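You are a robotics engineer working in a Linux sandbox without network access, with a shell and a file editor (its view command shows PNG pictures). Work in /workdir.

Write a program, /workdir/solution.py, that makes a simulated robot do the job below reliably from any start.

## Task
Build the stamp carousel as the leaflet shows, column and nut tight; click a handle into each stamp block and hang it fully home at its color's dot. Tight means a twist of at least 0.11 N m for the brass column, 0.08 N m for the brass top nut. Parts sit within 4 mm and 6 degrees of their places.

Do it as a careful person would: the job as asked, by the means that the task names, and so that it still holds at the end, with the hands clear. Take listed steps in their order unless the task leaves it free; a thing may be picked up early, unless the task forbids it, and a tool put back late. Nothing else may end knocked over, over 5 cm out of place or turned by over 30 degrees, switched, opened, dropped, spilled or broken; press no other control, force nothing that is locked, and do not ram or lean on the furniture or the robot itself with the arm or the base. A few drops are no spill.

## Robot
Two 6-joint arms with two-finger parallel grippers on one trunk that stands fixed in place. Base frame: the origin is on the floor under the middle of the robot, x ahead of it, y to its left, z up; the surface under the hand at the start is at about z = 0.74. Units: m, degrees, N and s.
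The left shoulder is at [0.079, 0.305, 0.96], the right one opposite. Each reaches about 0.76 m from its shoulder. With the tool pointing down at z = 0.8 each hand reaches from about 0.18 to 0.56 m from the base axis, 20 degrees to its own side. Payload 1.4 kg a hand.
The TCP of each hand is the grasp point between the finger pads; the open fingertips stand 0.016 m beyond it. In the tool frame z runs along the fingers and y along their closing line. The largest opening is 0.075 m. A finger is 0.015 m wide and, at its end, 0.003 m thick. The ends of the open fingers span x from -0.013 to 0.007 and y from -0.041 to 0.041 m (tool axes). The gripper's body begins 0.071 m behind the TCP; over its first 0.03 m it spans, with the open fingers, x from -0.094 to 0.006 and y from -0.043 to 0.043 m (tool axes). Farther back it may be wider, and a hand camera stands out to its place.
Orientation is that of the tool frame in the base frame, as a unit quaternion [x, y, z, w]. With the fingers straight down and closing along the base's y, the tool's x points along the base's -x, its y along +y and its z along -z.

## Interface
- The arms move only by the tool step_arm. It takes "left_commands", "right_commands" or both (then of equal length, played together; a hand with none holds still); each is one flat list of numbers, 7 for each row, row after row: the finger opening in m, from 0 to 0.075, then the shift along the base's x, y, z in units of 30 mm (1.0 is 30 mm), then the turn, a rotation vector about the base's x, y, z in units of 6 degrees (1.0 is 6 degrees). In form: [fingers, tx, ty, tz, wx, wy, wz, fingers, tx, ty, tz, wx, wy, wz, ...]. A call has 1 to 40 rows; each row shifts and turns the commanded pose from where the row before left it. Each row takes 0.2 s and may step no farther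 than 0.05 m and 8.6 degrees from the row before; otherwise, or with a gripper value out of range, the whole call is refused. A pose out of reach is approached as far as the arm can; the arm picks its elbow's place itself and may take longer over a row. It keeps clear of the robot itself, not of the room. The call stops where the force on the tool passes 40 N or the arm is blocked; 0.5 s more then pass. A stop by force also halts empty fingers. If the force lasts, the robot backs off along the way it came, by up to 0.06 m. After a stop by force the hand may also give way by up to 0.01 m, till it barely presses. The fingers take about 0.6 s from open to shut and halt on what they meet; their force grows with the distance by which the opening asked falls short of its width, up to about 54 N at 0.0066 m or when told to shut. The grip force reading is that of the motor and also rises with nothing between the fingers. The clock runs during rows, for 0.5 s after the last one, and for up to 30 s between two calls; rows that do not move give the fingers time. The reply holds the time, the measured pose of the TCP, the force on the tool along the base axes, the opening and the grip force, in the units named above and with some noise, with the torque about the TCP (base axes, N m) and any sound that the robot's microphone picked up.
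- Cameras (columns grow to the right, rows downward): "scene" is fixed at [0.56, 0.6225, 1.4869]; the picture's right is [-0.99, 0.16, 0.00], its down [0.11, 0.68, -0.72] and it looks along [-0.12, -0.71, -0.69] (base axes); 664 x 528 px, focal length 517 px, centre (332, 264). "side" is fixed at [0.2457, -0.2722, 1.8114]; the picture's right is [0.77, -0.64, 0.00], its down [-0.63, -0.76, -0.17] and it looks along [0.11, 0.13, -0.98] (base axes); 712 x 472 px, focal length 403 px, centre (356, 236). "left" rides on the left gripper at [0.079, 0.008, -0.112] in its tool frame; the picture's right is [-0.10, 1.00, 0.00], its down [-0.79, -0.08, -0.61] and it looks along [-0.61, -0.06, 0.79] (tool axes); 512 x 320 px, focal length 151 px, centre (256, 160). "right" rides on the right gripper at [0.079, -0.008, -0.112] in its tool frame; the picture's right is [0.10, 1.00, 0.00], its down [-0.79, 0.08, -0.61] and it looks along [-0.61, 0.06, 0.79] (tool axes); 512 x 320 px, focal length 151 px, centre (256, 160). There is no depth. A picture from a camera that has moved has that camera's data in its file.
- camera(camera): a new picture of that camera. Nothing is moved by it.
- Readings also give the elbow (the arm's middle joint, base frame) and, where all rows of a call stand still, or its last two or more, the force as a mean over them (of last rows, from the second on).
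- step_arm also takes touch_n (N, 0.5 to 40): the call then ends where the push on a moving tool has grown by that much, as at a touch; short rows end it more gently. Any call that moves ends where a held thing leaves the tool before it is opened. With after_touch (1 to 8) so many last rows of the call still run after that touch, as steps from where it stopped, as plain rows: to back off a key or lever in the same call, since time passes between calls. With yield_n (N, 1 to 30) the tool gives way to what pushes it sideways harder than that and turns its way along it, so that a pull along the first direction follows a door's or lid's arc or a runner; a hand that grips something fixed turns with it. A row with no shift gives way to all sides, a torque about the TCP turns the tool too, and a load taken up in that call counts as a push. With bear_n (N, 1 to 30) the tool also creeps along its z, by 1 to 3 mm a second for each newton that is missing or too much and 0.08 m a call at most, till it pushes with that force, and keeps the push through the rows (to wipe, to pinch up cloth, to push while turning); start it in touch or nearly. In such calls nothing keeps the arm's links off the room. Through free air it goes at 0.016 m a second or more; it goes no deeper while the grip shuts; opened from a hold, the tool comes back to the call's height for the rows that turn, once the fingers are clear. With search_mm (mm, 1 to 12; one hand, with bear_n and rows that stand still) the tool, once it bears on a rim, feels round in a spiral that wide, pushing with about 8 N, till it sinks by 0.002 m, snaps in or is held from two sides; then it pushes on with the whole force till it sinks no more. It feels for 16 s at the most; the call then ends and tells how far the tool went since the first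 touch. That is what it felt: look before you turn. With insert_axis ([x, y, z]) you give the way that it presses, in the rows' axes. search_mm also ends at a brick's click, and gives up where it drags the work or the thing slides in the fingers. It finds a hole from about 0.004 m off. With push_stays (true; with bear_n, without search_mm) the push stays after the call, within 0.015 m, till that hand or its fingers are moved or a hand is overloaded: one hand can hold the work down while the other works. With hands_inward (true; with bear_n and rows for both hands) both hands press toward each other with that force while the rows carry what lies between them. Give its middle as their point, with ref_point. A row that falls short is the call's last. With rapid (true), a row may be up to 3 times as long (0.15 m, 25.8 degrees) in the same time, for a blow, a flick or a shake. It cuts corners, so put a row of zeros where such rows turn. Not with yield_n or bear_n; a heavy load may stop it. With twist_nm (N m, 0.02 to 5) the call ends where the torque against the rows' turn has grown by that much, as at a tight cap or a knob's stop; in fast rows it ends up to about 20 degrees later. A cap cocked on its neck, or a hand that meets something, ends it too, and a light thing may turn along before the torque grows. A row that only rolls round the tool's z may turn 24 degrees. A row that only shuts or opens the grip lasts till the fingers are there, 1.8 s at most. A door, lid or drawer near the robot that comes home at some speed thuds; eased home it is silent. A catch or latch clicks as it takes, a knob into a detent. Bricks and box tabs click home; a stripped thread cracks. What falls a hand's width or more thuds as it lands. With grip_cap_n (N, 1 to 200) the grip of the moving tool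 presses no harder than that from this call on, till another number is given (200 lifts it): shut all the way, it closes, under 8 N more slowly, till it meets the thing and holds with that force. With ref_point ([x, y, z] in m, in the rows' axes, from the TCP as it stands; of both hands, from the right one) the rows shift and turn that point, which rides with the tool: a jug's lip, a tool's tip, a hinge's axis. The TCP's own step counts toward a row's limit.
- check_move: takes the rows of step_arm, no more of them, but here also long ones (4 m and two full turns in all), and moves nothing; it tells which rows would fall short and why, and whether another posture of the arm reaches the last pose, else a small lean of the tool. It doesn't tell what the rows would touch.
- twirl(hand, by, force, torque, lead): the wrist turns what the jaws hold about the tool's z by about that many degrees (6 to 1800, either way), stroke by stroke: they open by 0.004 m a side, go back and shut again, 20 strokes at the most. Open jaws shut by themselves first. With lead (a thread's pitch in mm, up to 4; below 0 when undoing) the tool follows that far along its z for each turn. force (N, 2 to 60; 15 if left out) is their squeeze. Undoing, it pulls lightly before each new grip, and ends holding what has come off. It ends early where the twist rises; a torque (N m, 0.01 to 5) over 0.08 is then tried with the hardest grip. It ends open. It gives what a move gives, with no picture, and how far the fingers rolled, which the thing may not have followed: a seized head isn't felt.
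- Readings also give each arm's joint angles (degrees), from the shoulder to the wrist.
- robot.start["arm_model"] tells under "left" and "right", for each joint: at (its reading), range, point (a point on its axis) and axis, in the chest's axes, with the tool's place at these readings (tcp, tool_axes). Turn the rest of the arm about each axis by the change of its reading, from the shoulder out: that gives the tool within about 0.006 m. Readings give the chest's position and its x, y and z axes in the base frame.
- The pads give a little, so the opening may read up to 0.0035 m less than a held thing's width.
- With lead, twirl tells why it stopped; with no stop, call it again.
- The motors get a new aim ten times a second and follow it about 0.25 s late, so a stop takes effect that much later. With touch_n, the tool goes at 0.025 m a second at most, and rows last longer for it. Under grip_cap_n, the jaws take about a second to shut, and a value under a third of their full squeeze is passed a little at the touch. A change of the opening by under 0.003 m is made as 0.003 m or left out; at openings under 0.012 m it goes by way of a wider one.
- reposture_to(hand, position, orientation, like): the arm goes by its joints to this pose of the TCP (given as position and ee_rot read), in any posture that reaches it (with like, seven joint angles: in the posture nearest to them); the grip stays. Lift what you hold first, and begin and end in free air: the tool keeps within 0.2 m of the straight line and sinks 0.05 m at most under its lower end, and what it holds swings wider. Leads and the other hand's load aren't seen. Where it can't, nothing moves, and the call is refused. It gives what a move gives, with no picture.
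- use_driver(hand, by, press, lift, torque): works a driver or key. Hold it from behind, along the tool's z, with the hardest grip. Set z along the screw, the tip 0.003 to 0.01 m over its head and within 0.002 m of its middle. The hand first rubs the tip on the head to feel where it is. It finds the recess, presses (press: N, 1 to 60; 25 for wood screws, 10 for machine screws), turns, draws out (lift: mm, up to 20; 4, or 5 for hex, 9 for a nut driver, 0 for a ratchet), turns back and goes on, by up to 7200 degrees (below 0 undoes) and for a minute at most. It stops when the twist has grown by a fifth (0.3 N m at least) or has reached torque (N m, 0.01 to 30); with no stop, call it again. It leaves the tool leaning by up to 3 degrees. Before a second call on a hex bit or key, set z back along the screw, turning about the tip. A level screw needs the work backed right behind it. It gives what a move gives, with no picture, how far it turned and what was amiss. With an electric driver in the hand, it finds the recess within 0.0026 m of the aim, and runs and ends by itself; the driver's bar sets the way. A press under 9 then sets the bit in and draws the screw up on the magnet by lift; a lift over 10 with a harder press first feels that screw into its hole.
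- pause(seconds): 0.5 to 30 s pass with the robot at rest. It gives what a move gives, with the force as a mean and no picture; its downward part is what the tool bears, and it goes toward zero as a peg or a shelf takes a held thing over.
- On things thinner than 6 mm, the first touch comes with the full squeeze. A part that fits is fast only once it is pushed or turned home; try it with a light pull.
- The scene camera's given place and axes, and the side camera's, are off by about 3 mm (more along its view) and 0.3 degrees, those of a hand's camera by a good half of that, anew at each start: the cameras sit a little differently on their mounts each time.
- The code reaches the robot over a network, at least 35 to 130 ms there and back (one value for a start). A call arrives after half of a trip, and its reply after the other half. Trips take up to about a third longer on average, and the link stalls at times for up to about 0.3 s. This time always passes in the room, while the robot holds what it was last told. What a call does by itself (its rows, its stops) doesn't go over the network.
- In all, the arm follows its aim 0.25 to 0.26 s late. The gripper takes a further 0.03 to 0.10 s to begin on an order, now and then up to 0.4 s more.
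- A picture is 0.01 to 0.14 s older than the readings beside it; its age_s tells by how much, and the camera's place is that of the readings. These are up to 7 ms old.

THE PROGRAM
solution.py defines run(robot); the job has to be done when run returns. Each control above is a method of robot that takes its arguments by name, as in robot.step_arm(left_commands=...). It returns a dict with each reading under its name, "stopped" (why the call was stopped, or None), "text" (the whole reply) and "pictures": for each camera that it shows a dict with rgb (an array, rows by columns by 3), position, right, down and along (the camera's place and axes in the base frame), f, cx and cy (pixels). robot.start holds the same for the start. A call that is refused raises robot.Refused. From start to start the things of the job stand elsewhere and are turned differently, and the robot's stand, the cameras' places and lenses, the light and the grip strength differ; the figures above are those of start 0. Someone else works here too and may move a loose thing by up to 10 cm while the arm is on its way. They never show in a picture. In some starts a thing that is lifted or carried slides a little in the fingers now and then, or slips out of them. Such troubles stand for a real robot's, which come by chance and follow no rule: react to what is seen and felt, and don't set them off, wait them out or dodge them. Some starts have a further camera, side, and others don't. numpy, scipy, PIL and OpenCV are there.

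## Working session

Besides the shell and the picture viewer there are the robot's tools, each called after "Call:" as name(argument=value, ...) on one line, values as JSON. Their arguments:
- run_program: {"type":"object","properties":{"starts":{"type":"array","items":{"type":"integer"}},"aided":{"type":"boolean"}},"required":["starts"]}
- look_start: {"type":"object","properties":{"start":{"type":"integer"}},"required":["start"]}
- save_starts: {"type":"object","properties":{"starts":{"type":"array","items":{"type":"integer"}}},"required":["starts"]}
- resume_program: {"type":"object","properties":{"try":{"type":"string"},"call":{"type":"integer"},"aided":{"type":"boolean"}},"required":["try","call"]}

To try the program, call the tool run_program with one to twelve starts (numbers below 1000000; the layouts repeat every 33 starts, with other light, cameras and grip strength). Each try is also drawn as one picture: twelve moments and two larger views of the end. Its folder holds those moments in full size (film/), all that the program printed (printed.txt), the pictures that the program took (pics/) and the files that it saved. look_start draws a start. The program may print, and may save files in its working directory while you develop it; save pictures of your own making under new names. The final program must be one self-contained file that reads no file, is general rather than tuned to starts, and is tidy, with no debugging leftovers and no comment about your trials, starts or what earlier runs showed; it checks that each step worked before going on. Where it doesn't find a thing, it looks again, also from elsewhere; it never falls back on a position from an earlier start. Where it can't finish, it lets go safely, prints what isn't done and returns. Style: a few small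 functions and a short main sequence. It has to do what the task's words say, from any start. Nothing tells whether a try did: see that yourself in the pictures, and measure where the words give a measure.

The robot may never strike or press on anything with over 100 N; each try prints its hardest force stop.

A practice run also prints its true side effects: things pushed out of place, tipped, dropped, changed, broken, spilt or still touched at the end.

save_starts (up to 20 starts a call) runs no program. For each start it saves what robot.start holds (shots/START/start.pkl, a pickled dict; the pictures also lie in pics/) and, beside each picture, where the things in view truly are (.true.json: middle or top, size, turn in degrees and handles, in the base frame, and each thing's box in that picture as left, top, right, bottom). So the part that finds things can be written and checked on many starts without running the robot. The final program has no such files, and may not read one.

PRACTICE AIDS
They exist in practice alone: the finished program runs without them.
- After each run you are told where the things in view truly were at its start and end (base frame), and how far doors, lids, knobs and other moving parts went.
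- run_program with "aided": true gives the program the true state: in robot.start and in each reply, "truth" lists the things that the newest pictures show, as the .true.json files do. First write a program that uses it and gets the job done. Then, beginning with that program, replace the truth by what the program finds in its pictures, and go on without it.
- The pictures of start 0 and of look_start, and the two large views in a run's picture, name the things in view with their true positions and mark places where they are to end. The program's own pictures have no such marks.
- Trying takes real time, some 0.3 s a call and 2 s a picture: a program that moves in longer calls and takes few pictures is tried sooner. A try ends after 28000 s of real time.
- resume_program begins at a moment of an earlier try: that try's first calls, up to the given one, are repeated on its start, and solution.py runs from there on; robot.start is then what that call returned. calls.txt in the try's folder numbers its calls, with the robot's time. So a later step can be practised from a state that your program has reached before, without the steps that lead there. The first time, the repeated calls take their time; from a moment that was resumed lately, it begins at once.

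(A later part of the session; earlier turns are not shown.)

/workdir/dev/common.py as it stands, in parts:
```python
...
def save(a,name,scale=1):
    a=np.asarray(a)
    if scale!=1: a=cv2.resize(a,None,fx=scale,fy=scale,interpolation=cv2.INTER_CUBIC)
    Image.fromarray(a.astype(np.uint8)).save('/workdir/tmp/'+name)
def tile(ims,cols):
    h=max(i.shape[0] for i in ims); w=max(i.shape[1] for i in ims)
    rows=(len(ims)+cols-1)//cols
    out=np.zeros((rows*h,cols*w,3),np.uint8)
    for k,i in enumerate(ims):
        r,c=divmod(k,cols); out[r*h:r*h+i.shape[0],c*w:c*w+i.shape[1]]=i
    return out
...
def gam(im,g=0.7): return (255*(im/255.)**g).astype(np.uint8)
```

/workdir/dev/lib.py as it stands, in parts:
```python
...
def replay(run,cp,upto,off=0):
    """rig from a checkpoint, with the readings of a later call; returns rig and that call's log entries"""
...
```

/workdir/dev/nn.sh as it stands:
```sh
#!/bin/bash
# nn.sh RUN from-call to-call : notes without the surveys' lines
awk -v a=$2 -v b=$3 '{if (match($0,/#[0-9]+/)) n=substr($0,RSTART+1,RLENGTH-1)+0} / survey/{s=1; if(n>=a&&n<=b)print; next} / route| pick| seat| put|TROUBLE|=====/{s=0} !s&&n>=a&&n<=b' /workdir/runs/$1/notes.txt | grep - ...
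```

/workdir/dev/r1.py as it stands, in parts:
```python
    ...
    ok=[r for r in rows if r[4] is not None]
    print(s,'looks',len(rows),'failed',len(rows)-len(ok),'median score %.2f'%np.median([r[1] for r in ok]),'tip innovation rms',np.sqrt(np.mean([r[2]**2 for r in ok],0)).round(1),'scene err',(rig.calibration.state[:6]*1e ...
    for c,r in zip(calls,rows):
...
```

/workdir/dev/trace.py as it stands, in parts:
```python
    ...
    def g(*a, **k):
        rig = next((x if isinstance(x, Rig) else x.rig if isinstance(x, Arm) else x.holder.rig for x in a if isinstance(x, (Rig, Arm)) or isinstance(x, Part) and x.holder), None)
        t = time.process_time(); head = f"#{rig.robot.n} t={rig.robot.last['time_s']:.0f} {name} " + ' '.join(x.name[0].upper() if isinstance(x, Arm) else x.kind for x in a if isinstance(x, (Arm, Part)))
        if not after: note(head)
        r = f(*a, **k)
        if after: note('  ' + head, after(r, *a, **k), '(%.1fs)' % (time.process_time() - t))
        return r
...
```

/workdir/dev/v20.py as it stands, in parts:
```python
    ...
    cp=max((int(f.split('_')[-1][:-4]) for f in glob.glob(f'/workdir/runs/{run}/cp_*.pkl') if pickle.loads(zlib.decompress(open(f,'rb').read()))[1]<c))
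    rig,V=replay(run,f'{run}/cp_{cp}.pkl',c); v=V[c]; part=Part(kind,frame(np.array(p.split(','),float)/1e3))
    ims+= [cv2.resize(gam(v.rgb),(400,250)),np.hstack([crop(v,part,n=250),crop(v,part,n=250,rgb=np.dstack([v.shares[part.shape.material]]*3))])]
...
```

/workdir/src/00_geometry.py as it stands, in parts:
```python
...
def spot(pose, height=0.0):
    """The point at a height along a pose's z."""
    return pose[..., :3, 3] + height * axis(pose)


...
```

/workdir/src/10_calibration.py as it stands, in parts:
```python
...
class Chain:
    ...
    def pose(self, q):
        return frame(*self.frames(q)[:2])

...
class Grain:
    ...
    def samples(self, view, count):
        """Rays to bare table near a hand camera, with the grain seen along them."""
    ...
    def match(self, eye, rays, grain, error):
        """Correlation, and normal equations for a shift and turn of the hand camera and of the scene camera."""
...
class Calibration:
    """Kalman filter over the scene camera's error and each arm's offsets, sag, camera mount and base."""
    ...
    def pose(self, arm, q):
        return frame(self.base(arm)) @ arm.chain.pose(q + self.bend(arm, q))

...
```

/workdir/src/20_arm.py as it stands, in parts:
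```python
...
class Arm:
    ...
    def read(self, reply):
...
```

View /workdir/tmp/n1.png

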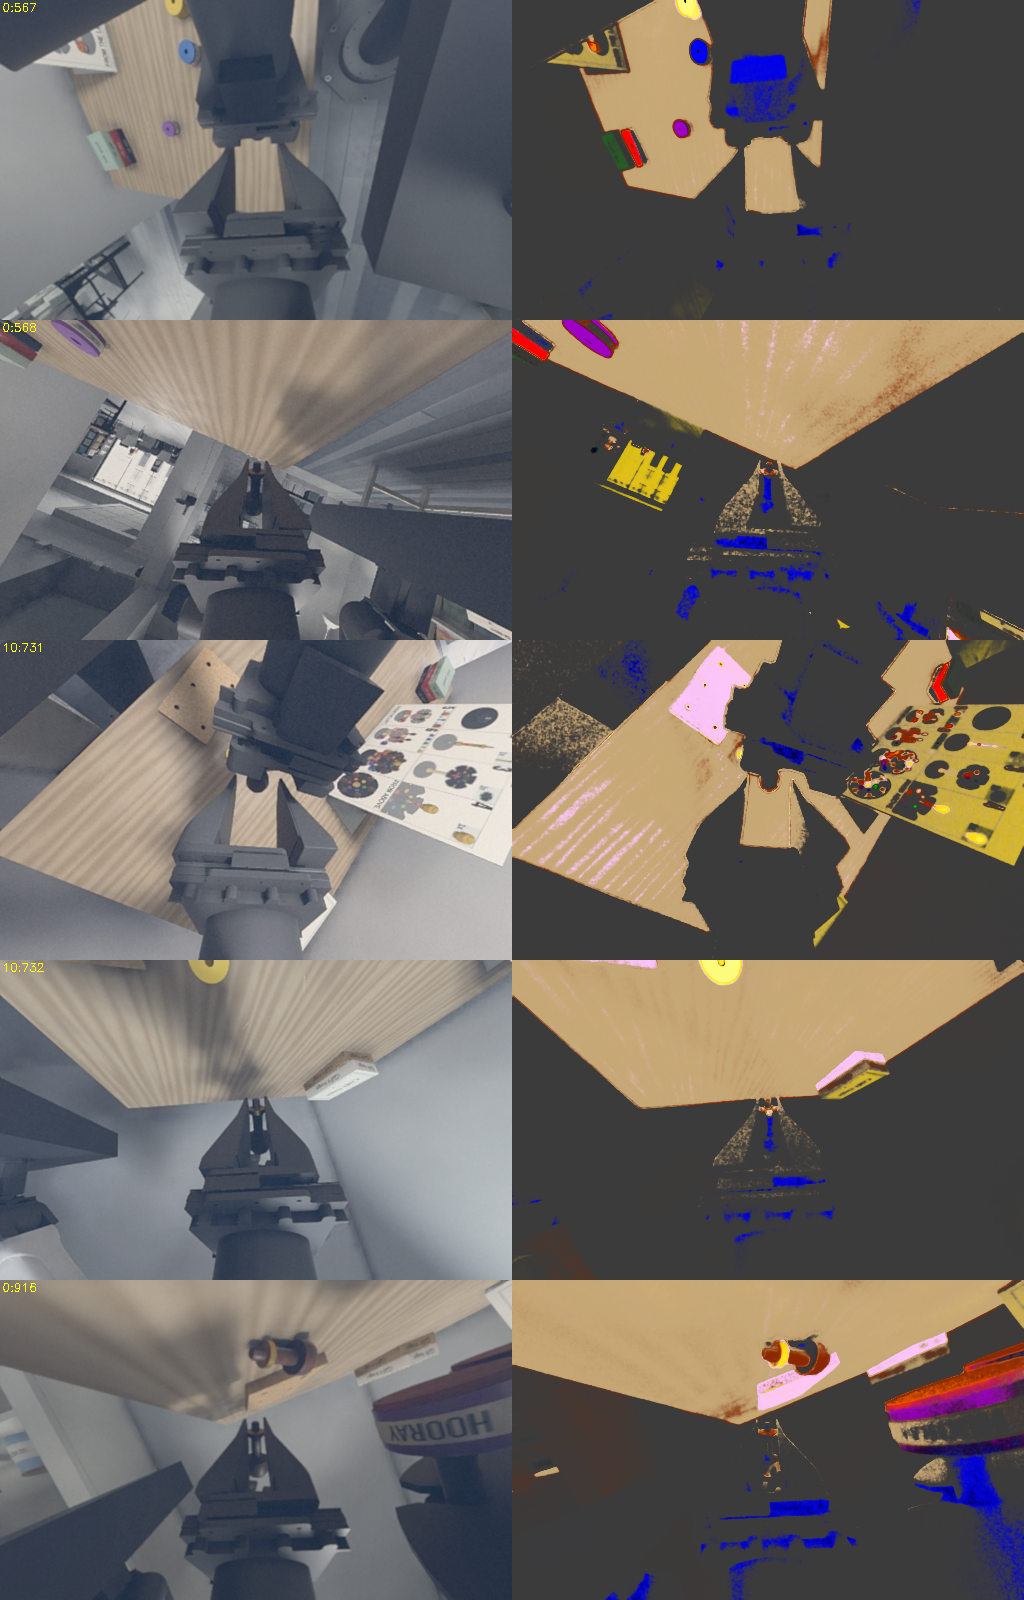

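```bash
cd /workdir/dev && cat > h1.py <<'E'
import sys,glob,re
for f in sorted(glob.glob(f'/workdir/runs/{sys.argv[1]}_start*/notes.txt')):
    L=open(f).read().split('\n'); print('==',f.split('/')[-2]); route=''; cur=None
    for l in L:
        if 'route handle' in l: route=l.split('cost')[1].rsplit('(',1)[0]
        if ' pick ' in l and 'handle' in l:
            if cur: print(cur)
            cur=l.split()[0]+' '+re.sub(r'at\[[^]]*\] ','',route); n=0
        elif cur:
            if 'meas handle' in l:
                cur+=' '+l.split('sc ')[1][:4]
                if 'in hand' not in l and n==0: cur+='(t%s)'%l.split('/')[-1].split()[0]; n=1
            if 'hand_over' in l: cur+=' HO'
            if ' put ' in l: cur+=' PUT'
            if ' seat ' in l: cur+=' SEAT'
            if 'peck' in l: cur+='.'
            if 'TROUBLE' in l: print(cur,'**',l[8:30]+l[55:80]); cur=None
            elif '=====' in l: print(cur); cur=None
E
python h1.py 030
```

```text
== 030_start0
#412  2.7 R s11 tilt-90 o32 c1.0 | L s47 tilt0 o41 c1.1  0.77(t90) 0.76 0.81 HO 0.77 0.76 SEAT 0.60.
#493  1.3 R s47 tilt10 o41 c1.1  0.68(t0) 0.62 0.42 SEAT 0.26..
#553  3.8 R s11 tilt75 o32 c1.1 | L s47 tilt10 o41 c1.2  0.67(t90) 0.63 0.14 HO 0.05 ** the handle is not wher
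#596  7.6 R s22 tilt-75 o26 c3.9 | L s47 tilt10 o41 c1.2  0.61(t90) 0.39 ** the right hand missed 
#627  7.4 R s11 tilt-120 o32 c1.3 | L s47 tilt10 o41 c1.2  0.67(t82) 0.68 ** the right arm stopped:hand): the force on the t
#671  1.3 R s47 tilt10 o41 c1.1  0.71(t0) 0.70 0.34 SEAT 0.26.
#721  7.6 R s22 tilt120 o26 c4.8 | L s47 tilt10 o41 c1.1  0.20(t82) ** the handle is not wher
#760  1.5 R s47 tilt0 o41 c1.1  0.75(t0) 0.69 0.46 SEAT 0.70..............
#895  5.4 L s11 tilt75 o32 c1.2 | R s47 tilt0 o41 c1.1  0.79(t82) 0.67 0.15 HO 0.36 0.12 ** the handle is not wher
== 030_start10
#347  1.1 L s47 tilt0 o41 c1.1  0.67(t0) 0.66 0.43 SEAT 0.52..
#404  1.1 L s47 tilt0 o41 c1.1  0.75(t0) 0.69 0.45 SEAT 0.56. ** the handle does not cl
#488  1.4 L s47 tilt10 o41 c1.1  0.75(t0) 0.68 0.50 SEAT 0.53.
#537  2.3 R s11 tilt-90 o32 c1.1 | L s47 tilt0 o41 c1.1  0.67(t90) 0.63 0.64 HO 0.78 0.81 SEAT 0.50.
#607  3.1 R s11 tilt-90 o32 c1.1 | L s47 tilt0 o41 c1.1  0.71(t90) 0.73 0.73 HO 0.81 0.59 SEAT 0.43.....
#714  3.4 L s11 tilt75 o32 c1.1 | R s47 tilt0 o41 c1.1  0.71(t90) 0.59 -0.0 HO 0.24 0.11 ** the handle is not wher
#780  2.4 L s11 tilt90 o32 c1.1 | R s47 tilt0 o41 c1.1  0.66(t90) 0.43 ** the left arm stopped: nd): the held thing left 
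#813  5.2 L s11 tilt75 o32 c3.7 | R s47 tilt0 o41 c1.1  0.70(t82) 0.52 0.21 HO 0.40 0.10 ** the handle is not wher
#881  2.3 L s11 tilt90 o32 c1.1 | R s47 tilt0 o41 c1.1  0.65(t90) 0.61 0.17 HO 0.25 0.22 SEAT 0.42..........
== 030_start11
#393  2.5 R s11 tilt75 o32 c1.1 | L s47 tilt0 o41 c1.1  0.54(t90) 0.16 ** the handle is not wher
#419  2.3 R s11 tilt-90 o32 c1.1 | L s47 tilt0 o41 c1.1  0.60(t90) 0.53 0.52 HO 0.82 0.80 SEAT 0.52..
#506  1.1 R s47 tilt0 o41 c1.1  0.71(t0) 0.63 0.42 SEAT 0.39.............. ** the handle does not go
#711  2.6 R s11 tilt-105 o32 c1.0 | L s47 tilt0 o41 c1.1  -0.0(t90) ** the handle is not wher
#736  3.0 R s11 tilt105 o32 c1.1 | L s47 tilt0 o41 c1.1  0.25(t90) ** the handle is not wher
#760  2.6 R s11 tilt90 o32 c1.1 | L s47 tilt0 o41 c1.1  0.36(t90) 0.16 ** the handle is not wher
#786  3.5 R s11 tilt-105 o32 c1.1 | L s47 tilt0 o41 c1.1  0.78(t90) 0.79 0.85 HO 0.84 0.78 SEAT 0.36.............. ** the handle does not go
#1004  3.7 R s11 tilt-105 o32 c1.1 | L s47 tilt0 o41 c1.1  0.62(t90) 0.67 0.72 HO 0.85 0.70 SEAT 0.58..
#1071  5.3 L s11 tilt75 o32 c1.1 | R s47 tilt10 o41 c1.1  0.63(t90) 0.25 ** the handle is not wher
#1100  6.6 L s11 tilt75 o32 c1.1 | R s47 tilt10 o41 c1.1  0.64(t90) 0.21 ** the handle is not wher
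#1130  7.8 L s11 tilt75 o32 c1.1 | R s47 tilt10 o41 c1.1  0.62(t90) 0.21 ** the handle is not wher
#1182  2.5 R s11 tilt-90 o32 c1.0 | L s47 tilt0 o41 c1.1  0.61(t90) 0.19 ** the handle is not wher
#1231  2.5 R s11 tilt-90 o32 c1.0 | L s47 tilt0 o41 c1.1  0.18(t90) ** the handle is not wher
#1272  2.5 R s11 tilt-90 o32 c1.0 | L s47 tilt0 o41 c1.1  0.59(t90) 0.19 ** the handle is not wher
== 030_start12
== 030_start3
#326  2.5 R s11 tilt-75 o32 c1.1 | L s47 tilt10 o41 c1.1  0.76(t90) 0.76 0.76 HO 0.83 0.66 SEAT 0.51..
#418  1.5 R s47 tilt0 o41 c1.1  0.65(t0) 0.71 0.57 SEAT 0.50.
#492  2.9 R s11 tilt90 o32 c1.0 | L s47 tilt0 o41 c1.1  0.82(t90) 0.67 0.25 HO 0.37 0.50 SEAT 0.48.....
#575  3.5 R s11 tilt-75 o32 c1.1 | L s47 tilt10 o41 c1.1  0.02(t90) ** the handle is not wher
#599  5.8 R s11 tilt-90 o32 c1.1 | L s47 tilt10 o41 c1.1  0.48(t82) 0.47 0.58 HO 0.74 0.68 SEAT 0.50.....
#714  6.3 R s22 tilt-75 o26 c3.9 | L s47 tilt0 o41 c1.1  0.69(t90) 0.67 ** the right hand missed 
#764  8.0 R s22 tilt-75 o18 c5.5 | L s47 tilt0 o41 c1.1  0.74(t82) 0.52 ** the right hand missed 
#797  5.4 R s11 tilt-105 o32 c1.2 | L s47 tilt0 o41 c1.1  0.37(t90) 0.42 ** the right hand missed 
#827  2.6 R s11 tilt90 o32 c1.2 | L s47 tilt0 o41 c1.1  0.77(t90) 0.76 0.28 HO 0.34 0.27 SEAT 0.54.
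#937  7.9 R s11 tilt-90 o32 c3.7 | L s47 tilt0 o41 c1.1  0.67(t90) 0.68 0.68 HO 0.63 0.57 SEAT 0.51.............. ** the handle does not go
== 030_start4
#304  2.3 R s11 tilt90 o32 c1.1 | L s47 tilt0 o41 c1.1  0.61(t90) 0.40 0.15 HO 0.29 0.29 SEAT 0.60.
#358  2.4 R s11 tilt90 o32 c1.1 | L s47 tilt10 o41 c1.1  0.36(t90) 0.18 ** the handle is not wher
#385  2.6 R s11 tilt-90 o32 c1.1 | L s47 tilt10 o41 c1.1  0.68(t90) 0.65 0.69 HO 0.46 0.30 SEAT 0.60..
#476  3.8 R s11 tilt90 o32 c1.1 | L s47 tilt0 o41 c1.1  0.35(t90) 0.22 ** the handle is not wher
#503  4.8 R s11 tilt120 o32 c1.2 | L s47 tilt0 o41 c1.1  0.57(t90) 0.21 ** the handle is not wher
#529  5.3 R s11 tilt90 o32 c1.1 | L s47 tilt0 o41 c1.1  0.32(t90) 0.18 ** the handle is not wher
#555  6.4 R s11 tilt120 o32 c2.4 | L s47 tilt0 o41 c1.1  0.52(t90) 0.24 ** the handle is not wher
#582  6.4 R s11 tilt120 o32 c1.2 | L s47 tilt0 o41 c1.1  0.54(t90) 0.19 ** the handle is not wher
#608  7.1 R s11 tilt75 o32 c1.1 | L s47 tilt0 o41 c1.1  0.50(t90) 0.25 ** the handle is not wher
== 030_start6
== 030_start7
== 030_start8
== 030_start9
#397  2.2 R s11 tilt90 o32 c1.0 | L s47 tilt0 o41 c1.1  0.75(t90) 0.53 0.26 HO 0.23 0.40 SEAT 0.56.......
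#488  2.3 R s11 tilt-90 o32 c1.0 | L s47 tilt10 o41 c1.1  0.69(t90) 0.68 0.69 HO 0.80 0.80 SEAT 0.64.
#582  2.7 R s11 tilt-75 o32 c1.1 | L s47 tilt10 o41 c1.1  0.69(t90) 0.72 0.62 HO 0.82 0.76 SEAT 0.56...
#657  2.7 R s11 tilt90 o32 c1.0 | L s47 tilt0 o41 c1.1  0.74(t90) 0.64 0.24 HO 0.27 0.29 SEAT 0.52.............. ** the handle does not go
#850  2.7 R s11 tilt90 o32 c1.1 | L s47 tilt10 o41 c1.1  0.60(t90) 0.52 0.22 HO 0.50 0.51 SEAT 0.52.
#926  2.8 R s11 tilt90 o32 c1.0 | L s47 tilt0 o41 c1.1  0.81(t90) 0.76 0.27 HO 0.32 0.40 SEAT 0.46...
```

```bash
cd /workdir/dev && ./nn.sh 030_start0 760 850; ./nn.sh 030_start11 506 600;  ./nn.sh 030_start11 786 910; ./nn.sh 030_start9 657 780
```

```text
#760 meas blue block sc 0.82 d[0.3 -1.0 -0.2] r0.0 at [301.7 92.2 739.8] true-[-2.3 -2.8 0.3] tilt 0.0/0 
#760 t=1437 pick R handle
#763 meas handle sc 0.75 d[-0.6 -0.4 -0.0] r1.5 at [353.2 -365.6 746.8] true-[-1.2 -5.9 2.3] tilt 0.9/0 
#765 meas handle sc 0.69 d[-0.3 -1.1 0.0] r0.8 at [352.3 -366.6 746.8] true-[-1.7 -6.9 2.3] tilt 0.6/0 
#769 meas handle sc 0.46 d[0.2 0.7 0.3] r1.5 in hand [-4.4 0.8 4.3] a[ 0.02 -0.   -1.  ] true-[-1.3 -6.6 1.8] tilt 1.6/0 
#769 t=1452 seat R blue block
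#772 meas handle sc 0.70 d[1.9 -0.5 -0.7] r2.1 in hand [-3.0 -0.6 5.0] a[ 0.06  0.   -1.  ] true-[-0.4 -5.6 5.6] tilt 2.0/2 
#772 meas blue block sc 0.95 d[-0.9 -0.3 -0.3] r0.2 at [300.8 91.9 739.5] true-[-3.2 -3.1 0.0] tilt 0.1/0 
peck [0.0 0.0 0.0] [-0.7 -0.3 3.9] [-0.1  1.6 10.3]
peck [1.2 -1.2 3.9] [1.6 0.0 3.9] [0.2 0.4 7.8]
peck [0.8 -1.6 3.9] [0.4 -1.3 3.9] [-1.9 -3.2  6.2]
peck [2.0 -2.0 3.9] [1.6 -2.7 3.7] [ 1.4  2.9 10.9]
peck [2.4 -1.2 3.9] [0.9 -1.1 4.7] [-0.1  1.7  6.8]
peck [2.8 -1.2 4.7] [2.3 0.2 4.3] [0.1 2.  8.1]
peck [2.8 -1.6 4.7] [2.9 -1.7 4.7] [0.6 1.2 4.8]
peck [-0.4 -2.8 4.7] [-0.5 -3.3 4.5] [0.8 0.5 7.4]
peck [0.4 1.2 4.7] [0.5 1.8 4.4] [0.1 0.6 6.3]
peck [-1.2 -2.0 4.7] [0.4 -1.7 4.1] [-0.4  0.1  7.3]
peck [2.8 -3.6 4.7] [2.0 -4.9 4.0] [-2.  -2.1  6.7]
peck [4.0 -0.4 4.7] [4.4 -0.7 4.8] [-0.3 -0.6  2.8]
peck [-1.6 -1.6 4.8] [-1.2 -1.3 4.7] [-0.1  0.5  7.1]
peck [3.2 -3.2 4.8] [1.6 -4.4 -1.7] [-0.7 -0.5 -0.5]
#506 meas red block sc 0.74 d[-0.2 7.9 -0.5] r0.2 at [302.6 43.4 739.5] true-[-1.4 -1.6 -0.0] tilt 0.2/0 
#506 t=952 pick R handle
#509 meas handle sc 0.71 d[-1.1 0.1 -0.0] r3.0 at [396.4 -256.3 745.4] true-[-2.4 -1.3 0.9] tilt 1.6/0 
#511 meas handle sc 0.63 d[0.6 -0.8 0.0] r1.4 at [398.0 -257.3 745.5] true-[-1.4 -2.1 1.0] tilt 2.9/0 
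#515 meas handle sc 0.42 d[-0.5 0.3 0.3] r0.1 in hand [-3.8 0.3 3.9] a[-0. -0. -1.] true-[-1.9 -1.9 1.7] tilt 2.6/0 
#515 t=970 seat R red block
#518 meas handle sc 0.39 d[0.2 0.0 0.3] r1.5 in hand [-3.9 0.2 3.7] a[ 0.02 -0.   -1.  ] true-[-0.7 -1.3 4.3] tilt 1.3/3 
#518 meas red block sc 0.95 d[0.1 1.2 -0.2] r0.1 at [302.7 44.6 739.3] true-[-1.3 -0.4 -0.2] tilt 0.1/0 
peck [0.0 0.0 0.0] [0.4 0.5 -3.3] [0.5 0.6 5.8]
peck [1.2 2.0 -3.0] [1.2 1.3 -3.8] [2.4 2.8 8.3]
peck [-0.4 2.0 -3.0] [-0.8 3.3 -3.6] [ 0.7 -0.1  7.5]
peck [-0.8 1.2 -3.0] [-0.4 0.9 -4.4] [0.4 1.1 8.6]
peck [2.0 -0.4 -3.0] [1.5 -0.1 -3.8] [-0.1 -0.4  6.6]
peck [1.2 2.8 -3.0] [3.0 4.6 -3.4] [0.6 0.4 6. ]
peck [1.2 2.8 -3.0] [0.2 2.2 -4.3] [1.  1.9 8.3]
peck [2.4 2.0 -3.0] [1.9 3.0 -3.9] [-0.4 -0.4  7. ]
peck [0.0 -1.2 -3.0] [-0.6 -1.0 -3.6] [-1.1 -1.8  5.5]
peck [2.8 1.2 -3.0] [2.0 2.2 -4.1] [1.  1.1 8.5]
peck [3.2 0.4 -3.0] [4.2 -0.2 -3.5] [-1.3 -2.1  5. ]
peck [-2.0 1.2 -3.0] [-2.4 0.7 -2.9] [-0.8 -0.6  4.2]
peck [1.2 -1.6 -2.9] [0.8 -2.5 -3.8] [-1.3 -0.7  6. ]
peck [2.8 0.8 -2.9] [3.4 0.3 -3.3] [1.4 1.1 5. ]
TROUBLE the handle does not go in
#786 t=1404 pick R handle
#788 meas handle sc 0.78 d[0.3 -3.5 -0.1] r1.6 at [343.4 -470.6 752.5] true-[-1.7 -5.8 0.9] tilt 89.3/90 
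#792 meas handle sc 0.79 d[0.0 0.7 -0.1] r0.2 at [343.4 -469.9 752.4] true-[-1.7 -5.1 0.8] tilt 89.2/90 
#799 meas handle sc 0.85 d[2.4 -1.1 -0.6] r1.0 in hand [-2.0 1.7 10.4] a[0.96 0.01 0.27] true-[-1.1 -3.2 1.0] tilt 90.2/89 
#799 t=1433 hand_over handle
#803 meas handle sc 0.84 d[-0.8 -1.5 0.9] r1.5 in hand [-2.4 1.0 9.5] a[0.97 0.01 0.25] true-[-1.9 -0.3 1.7] tilt 70.1/71 
#806 meas handle sc 0.78 d[-0.2 0.2 0.3] r0.1 in hand [-2.0 1.0 9.5] a[0.97 0.01 0.25] true-[-1.9 -0.2 1.9] tilt 70.1/71 
#813 t=1457 seat L purple block
#817 meas handle sc 0.36 d[-0.9 -0.3 0.5] r0.2 in hand [-4.5 -0.9 2.7] a[ 0. -0. -1.] true-[-1.9 -0.1 2.9] tilt 0.8/1 
#817 meas purple block sc 0.95 d[-0.1 -0.2 0.0] r0.2 at [309.8 45.3 739.7] true-[-1.2 -1.7 0.2] tilt 0.1/0 
peck [0.0 0.0 0.0] [-0.3 -0.7 -4.9] [-1.1  0.4  4.2]
peck [1.2 -1.2 -3.0] [1.7 -0.3 -5.1] [-0.4  0.4  4.5]
peck [0.8 -2.0 -3.0] [-0.9 -1.6 -5.2] [-1.   1.4  6.9]
peck [1.2 -2.0 -3.0] [-0.5 -0.1 -5.4] [-1.2 -0.1  8. ]
peck [1.2 -2.0 -3.0] [1.6 -2.2 -5.0] [-0.4 -0.6  4.9]
peck [0.8 1.2 -3.0] [0.3 2.8 -5.5] [-0.3 -0.1  5.4]
peck [1.2 0.8 -3.0] [3.2 -0.9 -5.3] [0.  0.5 3.9]
peck [0.8 0.8 -3.0] [1.1 -0.2 -5.4] [-1.6  0.8  7. ]
peck [0.0 -2.8 -3.0] [-1.4 -3.9 -5.4] [-0.6  0.6  5.6]
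peck [0.4 -2.4 -3.0] [0.1 -1.5 -5.3] [-1.5  1.5  4.8]
peck [1.2 1.2 -3.0] [2.3 0.4 -5.2] [0.3 0.5 5.9]
peck [0.4 1.2 -3.0] [0.9 1.6 -5.4] [-0.3  0.4  4.3]
peck [0.4 -3.2 -3.0] [-0.5 -2.9 -5.3] [ 0.6 -0.2  6.7]
peck [-1.6 0.8 -3.0] [-0.7 -0.0 -5.1] [-1.4 -0.8  4.7]
TROUBLE the handle does not go in
#657 meas wheel sc 0.86 d[0.8 0.2 0.1] r1.1 at [378.7 180.0 845.5] true-[1.7 -3.0 -0.5] tilt 0.0/2 
hanging purple 0.80 [0.2 1.7 -0.0] r 56.6
===== click a handle into the blue block call 657 t 1212.1
#657 t=1212 pick R handle
#660 meas handle sc 0.74 d[0.1 -2.0 -0.1] r1.7 at [286.9 -358.2 751.9] true-[0.2 -6.1 0.4] tilt 89.0/90 
#662 meas handle sc 0.64 d[0.6 1.6 -0.1] r0.8 at [287.1 -356.5 752.1] true-[0.6 -4.5 0.4] tilt 89.4/90 
#666 meas handle sc 0.24 d[0.0 0.0 0.0] r0.0 in hand [-4.7 0.0 6.0] a[-1.    0.    0.01] true-[0.7 -4.4 0.4] tilt 89.2/90 FAILED
#666 t=1230 hand_over handle
#670 meas handle sc 0.27 d[0.3 -2.1 1.7] r2.1 in hand [-4.5 -0.5 4.7] a[-1.   -0.   -0.03] true-[1.7 -2.0 1.8] tilt 44.6/47 
#673 meas handle sc 0.29 d[0.1 -0.1 -0.3] r0.7 in hand [-4.2 -0.4 4.4] a[-1.   -0.01 -0.02] true-[1.8 -2.1 1.7] tilt 45.3/47 
#679 t=1256 seat L blue block
#683 meas handle sc 0.52 d[-0.7 -0.6 0.1] r0.2 in hand [-3.2 -0.9 3.7] a[-0.01 -0.   -1.  ] true-[0.1 0.2 3.0] tilt 0.8/2 
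#683 meas blue block sc 0.93 d[0.6 1.1 -0.2] r0.1 at [348.6 55.2 739.1] true-[1.6 -1.8 -0.4] tilt 0.1/0 
peck [0.0 0.0 0.0] [-0.7 0.2 -4.6] [0.1 0.5 6.9]
peck [1.2 -0.8 -3.0] [1.1 -1.0 -4.8] [ 0.1 -1.2  8.7]
peck [1.6 0.4 -3.0] [1.8 0.1 -4.5] [-1.9  0.8  5.7]
peck [0.0 -2.0 -3.0] [0.6 -2.4 -4.7] [0.2 0.4 6. ]
peck [-0.8 -1.6 -3.0] [-2.8 -0.3 -5.0] [0.5 0.9 6.7]
peck [-0.8 -1.6 -3.0] [0.3 -2.4 -4.4] [-0.1  0.4  5.4]
peck [2.8 -1.6 -3.0] [3.5 -1.5 -4.8] [-2.3  1.   5.8]
peck [0.8 1.2 -3.0] [0.1 2.9 -4.6] [ 0.1 -0.6  6.7]
peck [-0.8 -1.2 -3.0] [-0.9 -1.6 -4.5] [-0.8  0.4  6.6]
peck [0.8 0.8 -3.0] [1.8 0.6 -4.7] [-0.4 -0.8  6.3]
peck [2.4 -2.4 -3.0] [2.5 -2.5 -4.5] [ 0.6 -0.3  7.7]
peck [0.4 0.8 -3.0] [1.1 0.1 -4.5] [-1.   1.7  5.9]
peck [0.0 1.2 -3.0] [-0.3 2.0 -4.7] [ 1.  -1.3  7.3]
peck [3.6 0.4 -3.0] [4.8 -0.2 -5.0] [ 0.1 -0.1  7.7]
TROUBLE the handle does not go in
#775 t=1376 survey 
```

```bash
cd /workdir/dev && ./nn.sh 030_start10 404 490; ./nn.sh 030_start7 120 240;  ./nn.sh 030_start3 937 1500 | cut -c1-130 | grep -v peck; grep -h -A3 " seat " ../runs/030_start*/notes.txt | grep "in hand" | awk '{print $3,$5, $(NF-4),$(NF-3),$(NF-2)}' | tr '\n' ';'
```

```text
#404 meas wheel sc 0.83 d[0.1 0.8 0.2] r3.6 at [455.1 144.5 844.5] true-[0.1 1.5 -0.5] tilt 0.0/0 
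hanging orange 0.55 [0.1 0.8 0.1] r 55.4
===== click a handle into the red block call 404 t 776.0
#404 t=776 pick L handle
#406 meas handle sc 0.75 d[-1.3 -1.1 0.0] r0.8 at [249.1 26.0 745.4] true-[-2.3 0.5 0.9] tilt 1.3/0 
#408 meas handle sc 0.69 d[0.4 -0.4 0.1] r0.3 at [249.5 25.6 745.5] true-[-1.9 0.1 1.0] tilt 1.3/0 
#415 meas handle sc 0.45 d[0.5 -0.5 1.2] r0.9 in hand [-5.7 0.2 3.0] a[ 0.02 -0.   -1.  ] true-[-1.2 0.9 1.3] tilt 2.5/1 
#415 t=795 seat L red block
#418 meas handle sc 0.56 d[-6.2 -0.7 -1.9] r6.4 in hand [0.5 0.7 4.9] a[ 0.13 -0.   -0.99] true-[-3.7 1.4 -2.2] tilt 7.0/1 
#418 meas red block sc 0.92 d[1.0 -0.7 -0.3] r0.1 at [463.1 430.1 739.3] true-[0.1 2.1 -0.2] tilt 0.1/0 
peck [0.0 0.0 0.0] [3.3 1.9 -7.6] [-1.7 -0.7  1.9]
#423 t=812 pressed l [468.  431.1 799.4] lean 7 yaw 12 F [-3.4, -0.6, 16.1] Tz -0.02 w 0.0236  
#424 t=814 pressed l [468.  431.3 798.1] lean 7 yaw 12 F [-1.5, 0.1, 23.3] Tz 0.01 w 0.0236  
TROUBLE the handle does not click into the red block
#426 t=819 survey 
#446 t=856 seat L red block
#449 meas handle sc 0.54 d[2.2 5.0 1.3] r3.7 in hand [-4.7 0.1 2.9] a[ 0.07  0.   -1.  ] true-[-0.8 3.7 -0.2] tilt 3.9/9 
#449 meas red block sc 0.92 d[0.5 0.8 -0.2] r0.2 at [461.5 431.5 739.8] true-[-0.5 3.6 0.3] tilt 0.2/0 
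peck [0.0 0.0 0.0] [-0.6 0.8 -7.7] [1.3 0.2 4.5]
#456 t=878 pressed l [459.6 428.9 799.5] lean 3 yaw 72 F [0.1, -0.5, 18.3] Tz 0.01 w 0.0234  heard: snap
===== hang the red stamp call 457 t 881.1
#459 t=884 pick L red stamp
#461 meas red stamp sc 0.45 d[-1.1 -2.6 -0.7] r1.7 at [460.7 429.9 741.4] true-[-0.4 2.8 1.9] tilt 0.9/0 
#464 meas red stamp sc 0.49 d[-0.0 0.3 -0.5] r1.0 at [460.7 430.2 740.9] true-[-0.4 3.0 1.4] tilt 1.1/0 
#471 meas red stamp sc 0.51 d[0.2 0.8 -0.5] r1.0 in hand [-3.5 0.3 10.0] a[ 0.01 -0.   -1.  ] true-[0.5 3.4 0.1] tilt 2.0/1 
#474 meas red stamp sc 0.52 d[-1.1 -1.3 -0.0] r1.4 in hand [-3.0 0.4 10.0] a[-0.01 -0.01 -1.  ] true-[-1.4 2.3 -0.4] tilt 1.9/3 
#474 meas wheel sc 0.78 d[-0.5 -0.2 -0.0] r0.3 at [454.5 144.3 844.5] true-[-0.5 1.3 -0.5] tilt 0.0/0 
#478 meas red stamp sc 0.45 d[-0.2 -2.0 -1.3] r3.3 in hand [-4.0 -0.5 11.4] a[-0.07 -0.01 -1.  ] true-[-1.1 1.2 -1.0] tilt 2.9/1 
#478 meas wheel sc 0.83 d[0.1 0.4 0.0] r0.4 at [454.6 144.7 844.6] true-[-0.4 1.7 -0.4] tilt 0.0/0 
#483 t=918 down r 53.2 z -0.4 l [461.6 193.2 867.8] lean 4 yaw 57 F [1.3, 2.3, 0.9] Tz 0.05 w 0.0234  heard: snap
#488 meas wheel sc 0.79 d[-0.0 -0.4 0.1] r2.1 at [454.6 144.3 844.7] true-[-1.4 2.3 -0.3] tilt 0.0/1 
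hanging red 0.77 [-0.1 0.5 -0.0] r 55.5
===== click a handle into the purple block call 488 t 921.7
#488 t=922 pick L handle
#490 meas handle sc 0.75 d[-0.6 -0.8 -0.0] r1.7 at [244.6 80.8 745.8] true-[-2.0 1.8 1.3] tilt 1.2/0 
#124 meas column sc 0.27 d[0.0 0.0 0.0] r0.0 in hand [-8.7 0.0 4.9] a[-1.  0. -0.] true-[-0.3 -0.7 0.1] tilt 91.6/91 FAILED
#124 t=211 hand_over column
#128 meas column sc 0.26 d[0.1 -0.2 -1.0] r0.3 in hand [-7.9 -0.2 5.5] a[-1.   -0.   -0.01] true-[-1.7 -1.7 -0.0] tilt 43.5/44 
#131 meas column sc 0.29 d[0.0 -0.1 0.1] r0.1 in hand [-7.9 -0.2 5.3] a[-1.   -0.   -0.01] true-[-1.7 -1.6 0.1] tilt 43.6/44 
#141 t=237 seat L foot
#145 meas column sc 0.44 d[1.0 -1.3 -0.4] r0.1 in hand [-8.3 -0.8 4.8] a[-0.01  0.   -1.  ] true-[-0.3 -0.6 -0.1] tilt 0.6/1 
#145 meas foot sc 0.94 d[0.2 0.6 -0.0] r0.4 at [405.6 140.7 740.0] true-[-1.4 0.7 -0.0] tilt 0.0/0 
peck [0.0 0.0 0.0] [1.0 0.3 -1.5] [-0.9 -0.4  4.6]
peck [-0.4 -0.8 -1.5] [-0.2 -0.9 -1.6] [-2.2  0.3  4.5]
peck [-0.8 0.8 -1.5] [0.9 0.3 -1.5] [-0.4 -0.7  5.9]
peck [-0.8 0.8 -1.5] [-2.1 2.1 -1.4] [ 1.  -0.6  7.9]
peck [1.6 -1.6 -1.4] [4.2 -2.7 -1.4] [0.3 0.6 5.3]
peck [-0.8 0.8 -1.4] [-3.3 0.9 -1.4] [1.9 0.1 6.1]
peck [1.6 -1.6 -1.4] [1.7 -1.7 -1.7] [ 0.4 -0.3  7.2]
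peck [-0.8 0.8 -1.4] [-0.8 1.1 -1.6] [-0.1 -0.2  6.9]
peck [-1.6 -0.8 -1.4] [-1.2 -0.7 -1.5] [-0.6 -0.3  6.8]
peck [1.2 2.0 -1.4] [-0.3 3.1 -1.6] [-0.7 -0.2  6.7]
peck [2.8 0.0 -1.4] [5.8 -1.2 -0.9] [ 2.8 -0.8  5.7]
peck [1.6 1.6 -0.9] [-0.1 1.9 -1.5] [0.1 0.5 5.7]
peck [0.0 -2.4 -0.9] [-1.3 -1.7 -1.4] [1.2 0.  6.5]
peck [2.8 0.4 -0.9] [3.4 1.8 -1.5] [-0.9 -0.3  4.6]
TROUBLE the column does not go in
#237 t=349 survey 
#937 t=1862 pick R handle
#939 meas handle sc 0.67 d[-4.5 -3.8 -0.4] r6.1 at [394.5 -507.4 752.0] true-[-5.7 -1.1 1.9] tilt 86.4/90 
#941 meas handle sc 0.68 d[1.6 1.7 0.2] r2.7 at [396.2 -505.3 751.3] true-[-4.1 0.7 1.7] tilt 85.4/90 
#951 meas handle sc 0.68 d[2.4 3.3 -2.4] r2.3 in hand [-6.1 1.7 14.2] a[1.   0.01 0.05] true-[-1.6 2.2 -0.1] tilt 86.1/88 
#951 t=1888 hand_over handle
#955 meas handle sc 0.63 d[-2.2 -1.6 4.1] r1.4 in hand [-3.6 0.6 11.1] a[1.   0.01 0.02] true-[-1.0 1.8 1.0] tilt 44.3/47 
#958 meas handle sc 0.57 d[0.2 -0.2 -0.1] r0.2 in hand [-3.9 0.8 10.9] a[1.   0.   0.02] true-[-1.1 1.7 0.7] tilt 44.6/47 
#965 t=1915 seat L yellow block
#969 meas handle sc 0.51 d[-1.8 0.6 -0.6] r0.8 in hand [-2.6 -0.9 4.5] a[ 0.01  0.   -1.  ] true-[-1.9 1.3 3.9] tilt 0.9/3 
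#969 meas yellow block sc 0.80 d[1.2 1.1 0.1] r0.1 at [368.1 53.7 738.9] true-[-0.9 -0.3 -0.6] tilt 0.1/0 
TROUBLE the handle does not go in
#1061 t=2037 survey 
#1081 t=2074 seat L yellow block
#1084 meas handle sc 0.43 d[0.7 0.9 0.2] r0.3 in hand [-3.1 0.1 4.2] a[ 0.01  0.   -1.  ] true-[-2.0 1.1 4.0] tilt 0.4/2 
#1084 meas yellow block sc 0.61 d[1.4 1.6 0.0] r0.1 at [371.2 55.9 740.1] true-[-0.8 1.9 0.6] tilt 0.0/0 
TROUBLE the handle does not go in
#1174 t=2194 survey 
#1194 t=2233 seat L yellow block
#1197 meas handle sc 0.49 d[-0.7 0.3 0.3] r0.1 in hand [-2.6 -0.4 3.9] a[ 0.  0. -1.] true-[-1.9 1.4 3.5] tilt 0.4/3 
#1197 meas yellow block sc 0.75 d[-0.4 0.8 0.2] r0.1 at [367.5 55.6 739.7] true-[-2.5 0.6 0.2] tilt 0.0/0 
TROUBLE the handle does not go in
#1289 t=2352 survey 
#1309 t=2390 seat L yellow block
#1312 meas handle sc 0.39 d[0.9 0.6 -0.0] r0.4 in hand [-3.6 -0.1 3.9] a[-0.  0. -1.] true-[-2.3 0.8 4.1] tilt 0.7/3 
#1312 meas yellow block sc 0.61 d[0.3 -0.0 -0.1] r0.1 at [367.1 59.3 740.0] true-[-0.9 0.3 0.5] tilt 0.1/0 
TROUBLE the handle does not go in
#1414 t=2517 survey 
#1434 t=2557 seat L yellow block
#1437 meas handle sc 0.47 d[-0.4 1.2 0.0] r1.7 in hand [-2.5 -0.8 3.9] a[-0.03  0.   -1.  ] true-[-0.8 3.1 3.8] tilt 0.8/2 
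#1437 meas yellow block sc 0.63 d[-1.2 0.5 0.1] r0.0 at [368.4 54.1 739.0] true-[-2.6 0.1 -0.5] tilt 0.0/0 
column 0.37 true-[1.1 -5.0 -1.0];column 0.44 true-[-0.9 -0.7 0.6];wheel 0.64 true-[-0.3 -3.6 1.2];nut 0.22 true-[-1.3 -3.9 1.0];handle 0.60 true-[-1.8 -2.0 1.3];handle 0.26 true-[-2.7 -5.1 3.9];handle 0.26 true-[-1.4 -4.9 2.3];handle 0.70 true-[-0.4 -5.6 5.6];column 0.52 true-[-1.4 2.2 0.5];wheel 0.63 true-[0.3 3.7 -0.5];nut 0.35 true-[-0.9 2.2 -0.8];handle 0.52 true-[-0.7 5.4 0.3];handle 0.56 true-[-3.7 1.4 -2.2];handle 0.54 true-[-0.8 3.7 -0.2];handle 0.53 true-[-2.5 3.9 1.8];handle 0.50 true-[-0.7 3.6 0.8];handle 0.43 true-[-0.4 4.7 0.0];handle 0.42 true-[0.6 2.6 0.1];column 0.44 true-[-0.8 -4.0 2.6];wheel 0.62 true-[0.2 -2.1 0.1];nut 0.24 true-[-0.5 -0.9 -1.4];handle 0.52 true-[-0.7 -1.0 0.7];handle 0.39 true-[-0.7 -1.3 4.3];handle 0.45 true-[-2.3 -0.2 5.3];handle 0.36 true-[-1.9 -0.1 2.9];handle 0.33 true-[-2.0 -0.9 3.5];handle 0.58 true-[-1.8 -0.5 2.6];column 0.39 true-[-0.2 -2.7 0.4];wheel 0.70 true-[0.1 -0.9 -1.1];nut 0.38 true-[0.2 1.3 -0.9];handle 0.51 true-[-1.4 0.1 1.6];handle 0.50 true-[-0.5 -0.8 0.6];handle 0.48 true-[-2.4 1.4 2.4];handle 0.50 true-[-1.6 1.6 2.7];handle 0.54 true-[-1.4 0.8 3.9];handle 0.51 true-[-1.9 1.3 3.9];handle 0.43 true-[-2.0 1.1 4.0];handle 0.49 true-[-1.9 1.4 3.5];handle 0.39 true-[-2.3 0.8 4.1];handle 0.47 true-[-0.8 3.1 3.8];column 0.42 true-[2.7 0.5 -1.4];wheel 0.63 true-[2.7 1.8 1.5];nut 0.20 true-[2.9 2.3 -2.3];handle 0.60 true-[0.6 0.7 0.2];handle 0.60 true-[1.7 3.0 -0.8];column 0.44 true-[-0.3 -0.6 -0.1];column 0.40 true-[-0.7 -2.3 -0.9];wheel 0.45 true-[-1.5 0.4 0.7];column 0.53 true-[0.4 -2.6 0.2];wheel 0.78 true-[1.4 -0.2 0.3];nut 0.26 true-[2.7 -0.8 -1.3];handle 0.56 true-[-0.6 -1.0 2.2];handle 0.64 true-[0.8 -0.4 1.2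];handle 0.56 true-[0.4 -1.2 1.0];handle 0.52 true-[0.1 0.2 3.0];handle 0.48 true-[0.1 -1.4 2.6];handle 0.52 true-[1.4 -1.2 0.6];handle 0.46 true-[0.4 -0.5 4.2];
```

```bash
cd /workdir/dev && ./nn.sh 030_start0 845 896 | cut -c1-150; ./nn.sh 030_start11 600 712 | grep -v peck | cut -c1-150; cat > r2.py <<'E'
from lib import *
run,cp,c=sys.argv[1],sys.argv[2],int(sys.argv[3])
_ph=Calibration.place_hand
def ph(s,arm,view):
    r=_ph(s,arm,view); g=s.grain
    rays,gr,n=g.samples(view,6000); sc,H,_=g.match(view.eye,rays,gr,s.state[:6])
    print(arm.name,'n',n,'score %.2f'%sc,'miss',None if r is None else np.r_[r[:3]*1e3,np.degrees(r[3:])].round(1),'sd',(np.sqrt(np.diag(np.linalg.inv(H[:6,:6]+1e-6*np.eye(6))))*[1e3,1e3,1e3,57,57,57]).round(2),spot(arm.pose()).round(3),np.degrees(arm.q).round(0))
    return r
Calibration.place_hand=ph
rig,V=replay(run,f'{run}/cp_{cp}.pkl',c)
save(tile([gam(V[k].rgb) for k in sorted(V)[-4:]],2),'n1.png')
E
grep CHECK ../runs/030_start0/notes.txt | tr '\n' ' '; python r2.py 030_start0 10 772 | tail -12
```

```text
#874 t=1571 pressed r [302.2  86.4 806.1] lean 3 yaw 121 F [0.2, 0.3, 16.2] Tz 0.0 w 0.0233  heard: snap
===== hang the blue stamp call 875 t 1573.7
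#879 meas blue stamp sc 0.54 d[0.7 2.2 -3.4] r3.2 in hand [-3.9 0.5 20.4] a[ 0.   -0.01 -1.  ] true-[-0.7 -7.5 0.6] tilt 3.3/4 
#879 meas wheel sc 0.75 d[0.7 -0.9 0.1] r0.2 at [416.3 -121.6 846.0] true-[-0.7 -5.6 -0.0] tilt 0.0/2 
#885 meas blue stamp sc 0.45 d[-0.9 1.3 -0.3] r2.2 in hand [-3.8 0.1 20.7] a[-0.04 -0.   -1.  ] true-[-1.3 -4.7 0.5] tilt 2.3/1 
#885 meas wheel sc 0.74 d[-0.2 0.5 0.2] r0.0 at [416.1 -121.1 846.2] true-[-0.9 -5.1 0.2] tilt 0.0/2 
#890 t=1600 down r 52.5 z 3.0 r [ 433.3 -165.4  870.3] lean 3 yaw -74 F [2.6, -2.6, 1.5] Tz 0.0 w 0.0233  heard: snap
#895 meas wheel sc 0.79 d[-0.8 0.8 -0.0] r0.7 at [415.3 -120.2 846.1] true-[-1.7 -4.2 1.1] tilt 0.0/0 
hanging blue 0.65 [-0.1 -1.0 -0.0] r 55.9
===== click a handle into the green block call 895 t 1603.5
#895 t=1604 pick L handle
#621 t=1097 survey 
#641 t=1132 seat R red block
#644 meas handle sc 0.45 d[-0.6 -0.6 0.2] r0.5 in hand [-3.3 0.7 3.5] a[ 0.03 -0.   -1.  ] true-[-2.3 -0.2 5.3] tilt 0.5/5 
#644 meas red block sc 0.94 d[-1.2 2.8 -0.1] r0.1 at [304.8 44.4 739.8] true-[-2.2 1.4 0.3] tilt 0.1/0 
#663 t=1175 pressed r [305.1  40.7 804.7] lean 2 yaw 81 F [-0.1, 0.5, 16.8] Tz 0.0 w 0.0234  heard: snap
===== hang the red stamp call 664 t 1178.2
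#666 t=1181 pick R red stamp
#668 meas red stamp sc 0.41 d[-1.0 -4.2 -1.0] r1.0 at [305.3 37.9 747.2] true-[-1.7 -2.1 7.7] tilt 0.4/0 
#672 meas red stamp sc 0.48 d[0.0 -0.6 -0.7] r0.4 at [305.4 37.4 746.6] true-[-1.6 -2.8 7.1] tilt 0.8/0 
#677 meas red stamp sc 0.51 d[0.2 0.8 -1.4] r1.8 in hand [-3.6 -0.0 12.3] a[ 0.03  0.   -1.  ] true-[-1.6 -1.8 6.3] tilt 2.6/1 
#680 meas red stamp sc 0.58 d[0.5 1.2 -3.6] r1.0 in hand [-5.8 -0.1 15.8] a[ 0.01  0.01 -1.  ] true-[-1.8 -1.5 0.9] tilt 1.0/3 
#680 meas wheel sc 0.85 d[1.0 1.2 0.5] r0.7 at [401.7 -111.0 845.0] true-[-0.3 -3.0 0.0] tilt 0.0/0 
#684 meas red stamp sc 0.45 d[0.1 0.2 0.3] r0.3 in hand [-5.9 0.0 15.5] a[ 0.01  0.01 -1.  ] true-[-0.8 -1.1 1.0] tilt 0.4/2 
#684 meas wheel sc 0.83 d[-0.3 0.0 0.3] r0.1 at [401.4 -111.0 845.3] true-[-0.6 -3.0 0.3] tilt 0.0/0 
#689 t=1215 down r 53.2 z 1.9 r [ 349.4 -105.7  875.4] lean 1 yaw 83 F [-4.2, -0.6, 0.7] Tz 0.02 w 0.0234  heard: snap
#694 meas wheel sc 0.80 d[-0.3 -0.1 0.1] r1.2 at [401.1 -111.1 845.5] true-[-0.9 -3.1 0.5] tilt 0.0/1 
hanging red 0.46 [-0.4 0.6 0.0] r 55.5
===== click a handle into the purple block call 694 t 1219.4
#694 t=1219 move purple block
#694 t=1219 pick L purple block
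#697 meas purple block sc 0.81 d[0.8 -0.3 -0.4] r0.1 at [666.8 228.1 738.9] true-[-0.1 -2.9 -0.6] tilt 0.1/0 
#700 meas purple block sc 0.74 d[1.1 -0.3 -0.3] r0.2 at [668.0 227.8 738.5] true-[1.0 -3.2 -1.0] tilt 0.1/0 
#704 meas purple block sc 0.52 d[0.3 -0.4 0.3] r0.7 in hand [-0.7 -0.4 10.1] a[-0.64  0.   -0.77] true-[1.4 -1.2 -0.4] tilt 0.0/1 
#704 t=1241 put L
#706 meas purple block sc 0.72 d[0.1 -0.1 -0.2] r0.5 in hand [-0.7 -0.3 10.3] a[-0.64  0.   -0.77] true-[-0.8 -3.5 -0.4] tilt 0.7/1 
#711 meas purple block sc 0.82 d[0.4 1.3 -0.2] r0.1 at [310.2 45.5 739.8] true-[-0.8 -1.5 0.3] tilt 0.0/0 
#711 t=1254 pick R handle
CHECKPOINT 0 call 22 CHECKPOINT 1 call 62 CHECKPOINT 2 call 266 CHECKPOINT 3 call 314 CHECKPOINT 4 call 412 CHECKPOINT 5 call 452 CHECKPOINT 6 call 477 CHECKPOINT 7 call 523 CHECKPOINT 8 call 553 CHECKPOINT 9 call 694 CHECKPOINT 10 call 721 CHECKPOINT 11 call 875 CHECKPOINT 12 call 895 right n 30505 score 0.93 miss [ 0.3 -0.4  0.8 -0.1 -0.2 -0. ] sd [0.83 1.29 1.41 0.18 0.22 0.13] [ 0.512 -0.274  0.9  ] [ 1. 28. 89. 40. 93. 53.]
right n 23070 score 0.92 miss [ 0.1 -0.1 -0.2 -0.2 -0.   0.1] sd [0.77 1.51 1.36 0.15 0.19 0.17] [ 0.46  -0.008  0.902] [33. 35. 80. 37. 87. 32.]
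right n 11429 score 0.86 miss [ 0.6 -0.5 -0.9 -0.3 -0.1 -0. ] sd [0.84 1.3  1.26 0.19 0.19 0.1 ] [ 0.323 -0.044  0.897] [ 44.  23.  95.  52.  83. -15.]
left n 31334 score 0.90 miss [-0.1  1.   0.4  0.2 -0.2  0.2] sd [0.42 0.91 0.51 0.12 0.1  0.09] [0.474 0.118 0.811] [ 27.  51.  67.  54.  92. -14.]
left n 25868 score 0.88 miss [-0.   1.2  0.7  0.2 -0.3  0.2] sd [0.34 0.84 0.46 0.11 0.09 0.09] [0.474 0.116 0.785] [ 27.  54.  69.  50.  91. -15.]
left n 28958 score 0.90 miss [-0.3  0.9 -0.9  0.2 -0.1  0.2] sd [0.37 0.85 0.46 0.12 0.09 0.09] [0.474 0.118 0.798] [ 27.  53.  67.  53.  91. -15.]
left n 22107 score 0.88 miss [ 0.2  0.7 -1.4  0.2  0.2  0.1] sd [0.34 1.23 0.88 0.13 0.14 0.11] [0.3   0.092 0.799] [ 43.  25. 115.  31.  91.  10.]
left n 20065 score 0.89 miss [-0.3  0.3 -1.4  0.1  0.3  0.1] sd [0.36 1.31 1.   0.15 0.16 0.12] [0.295 0.098 0.805] [ 43.  22. 119.  29.  92.  11.]
right n 35886 score 0.90 miss [-0.2 -0.1  0.6  0.1 -0.1 -0.2] sd [0.71 1.17 1.01 0.1  0.2  0.07] [ 0.349 -0.365  0.849] [-12.  22. 110.  48.  88.   3.]
right n 34337 score 0.90 miss [ 0.   0.3  0.6  0.1 -0.1  0. ] sd [0.51 1.09 0.9  0.08 0.17 0.08] [ 0.348 -0.362  0.823] [-13.  24. 114.  41.  87.   3.]
right n 35976 score 0.91 miss [ 0.4  0.2  0.5  0.1 -0.1  0. ] sd [0.58 1.11 0.93 0.09 0.18 0.07] [ 0.347 -0.367  0.836] [-13.  23. 112.  45.  87.   2.]
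right n 23467 score 0.89 miss [ 1.  -0.4 -1.4 -0.2 -0.1 -0.1] sd [1.06 1.3  0.87 0.22 0.25 0.08] [0.3   0.105 0.841] [ 64.  58.  51.  71.  89. -55.]
```

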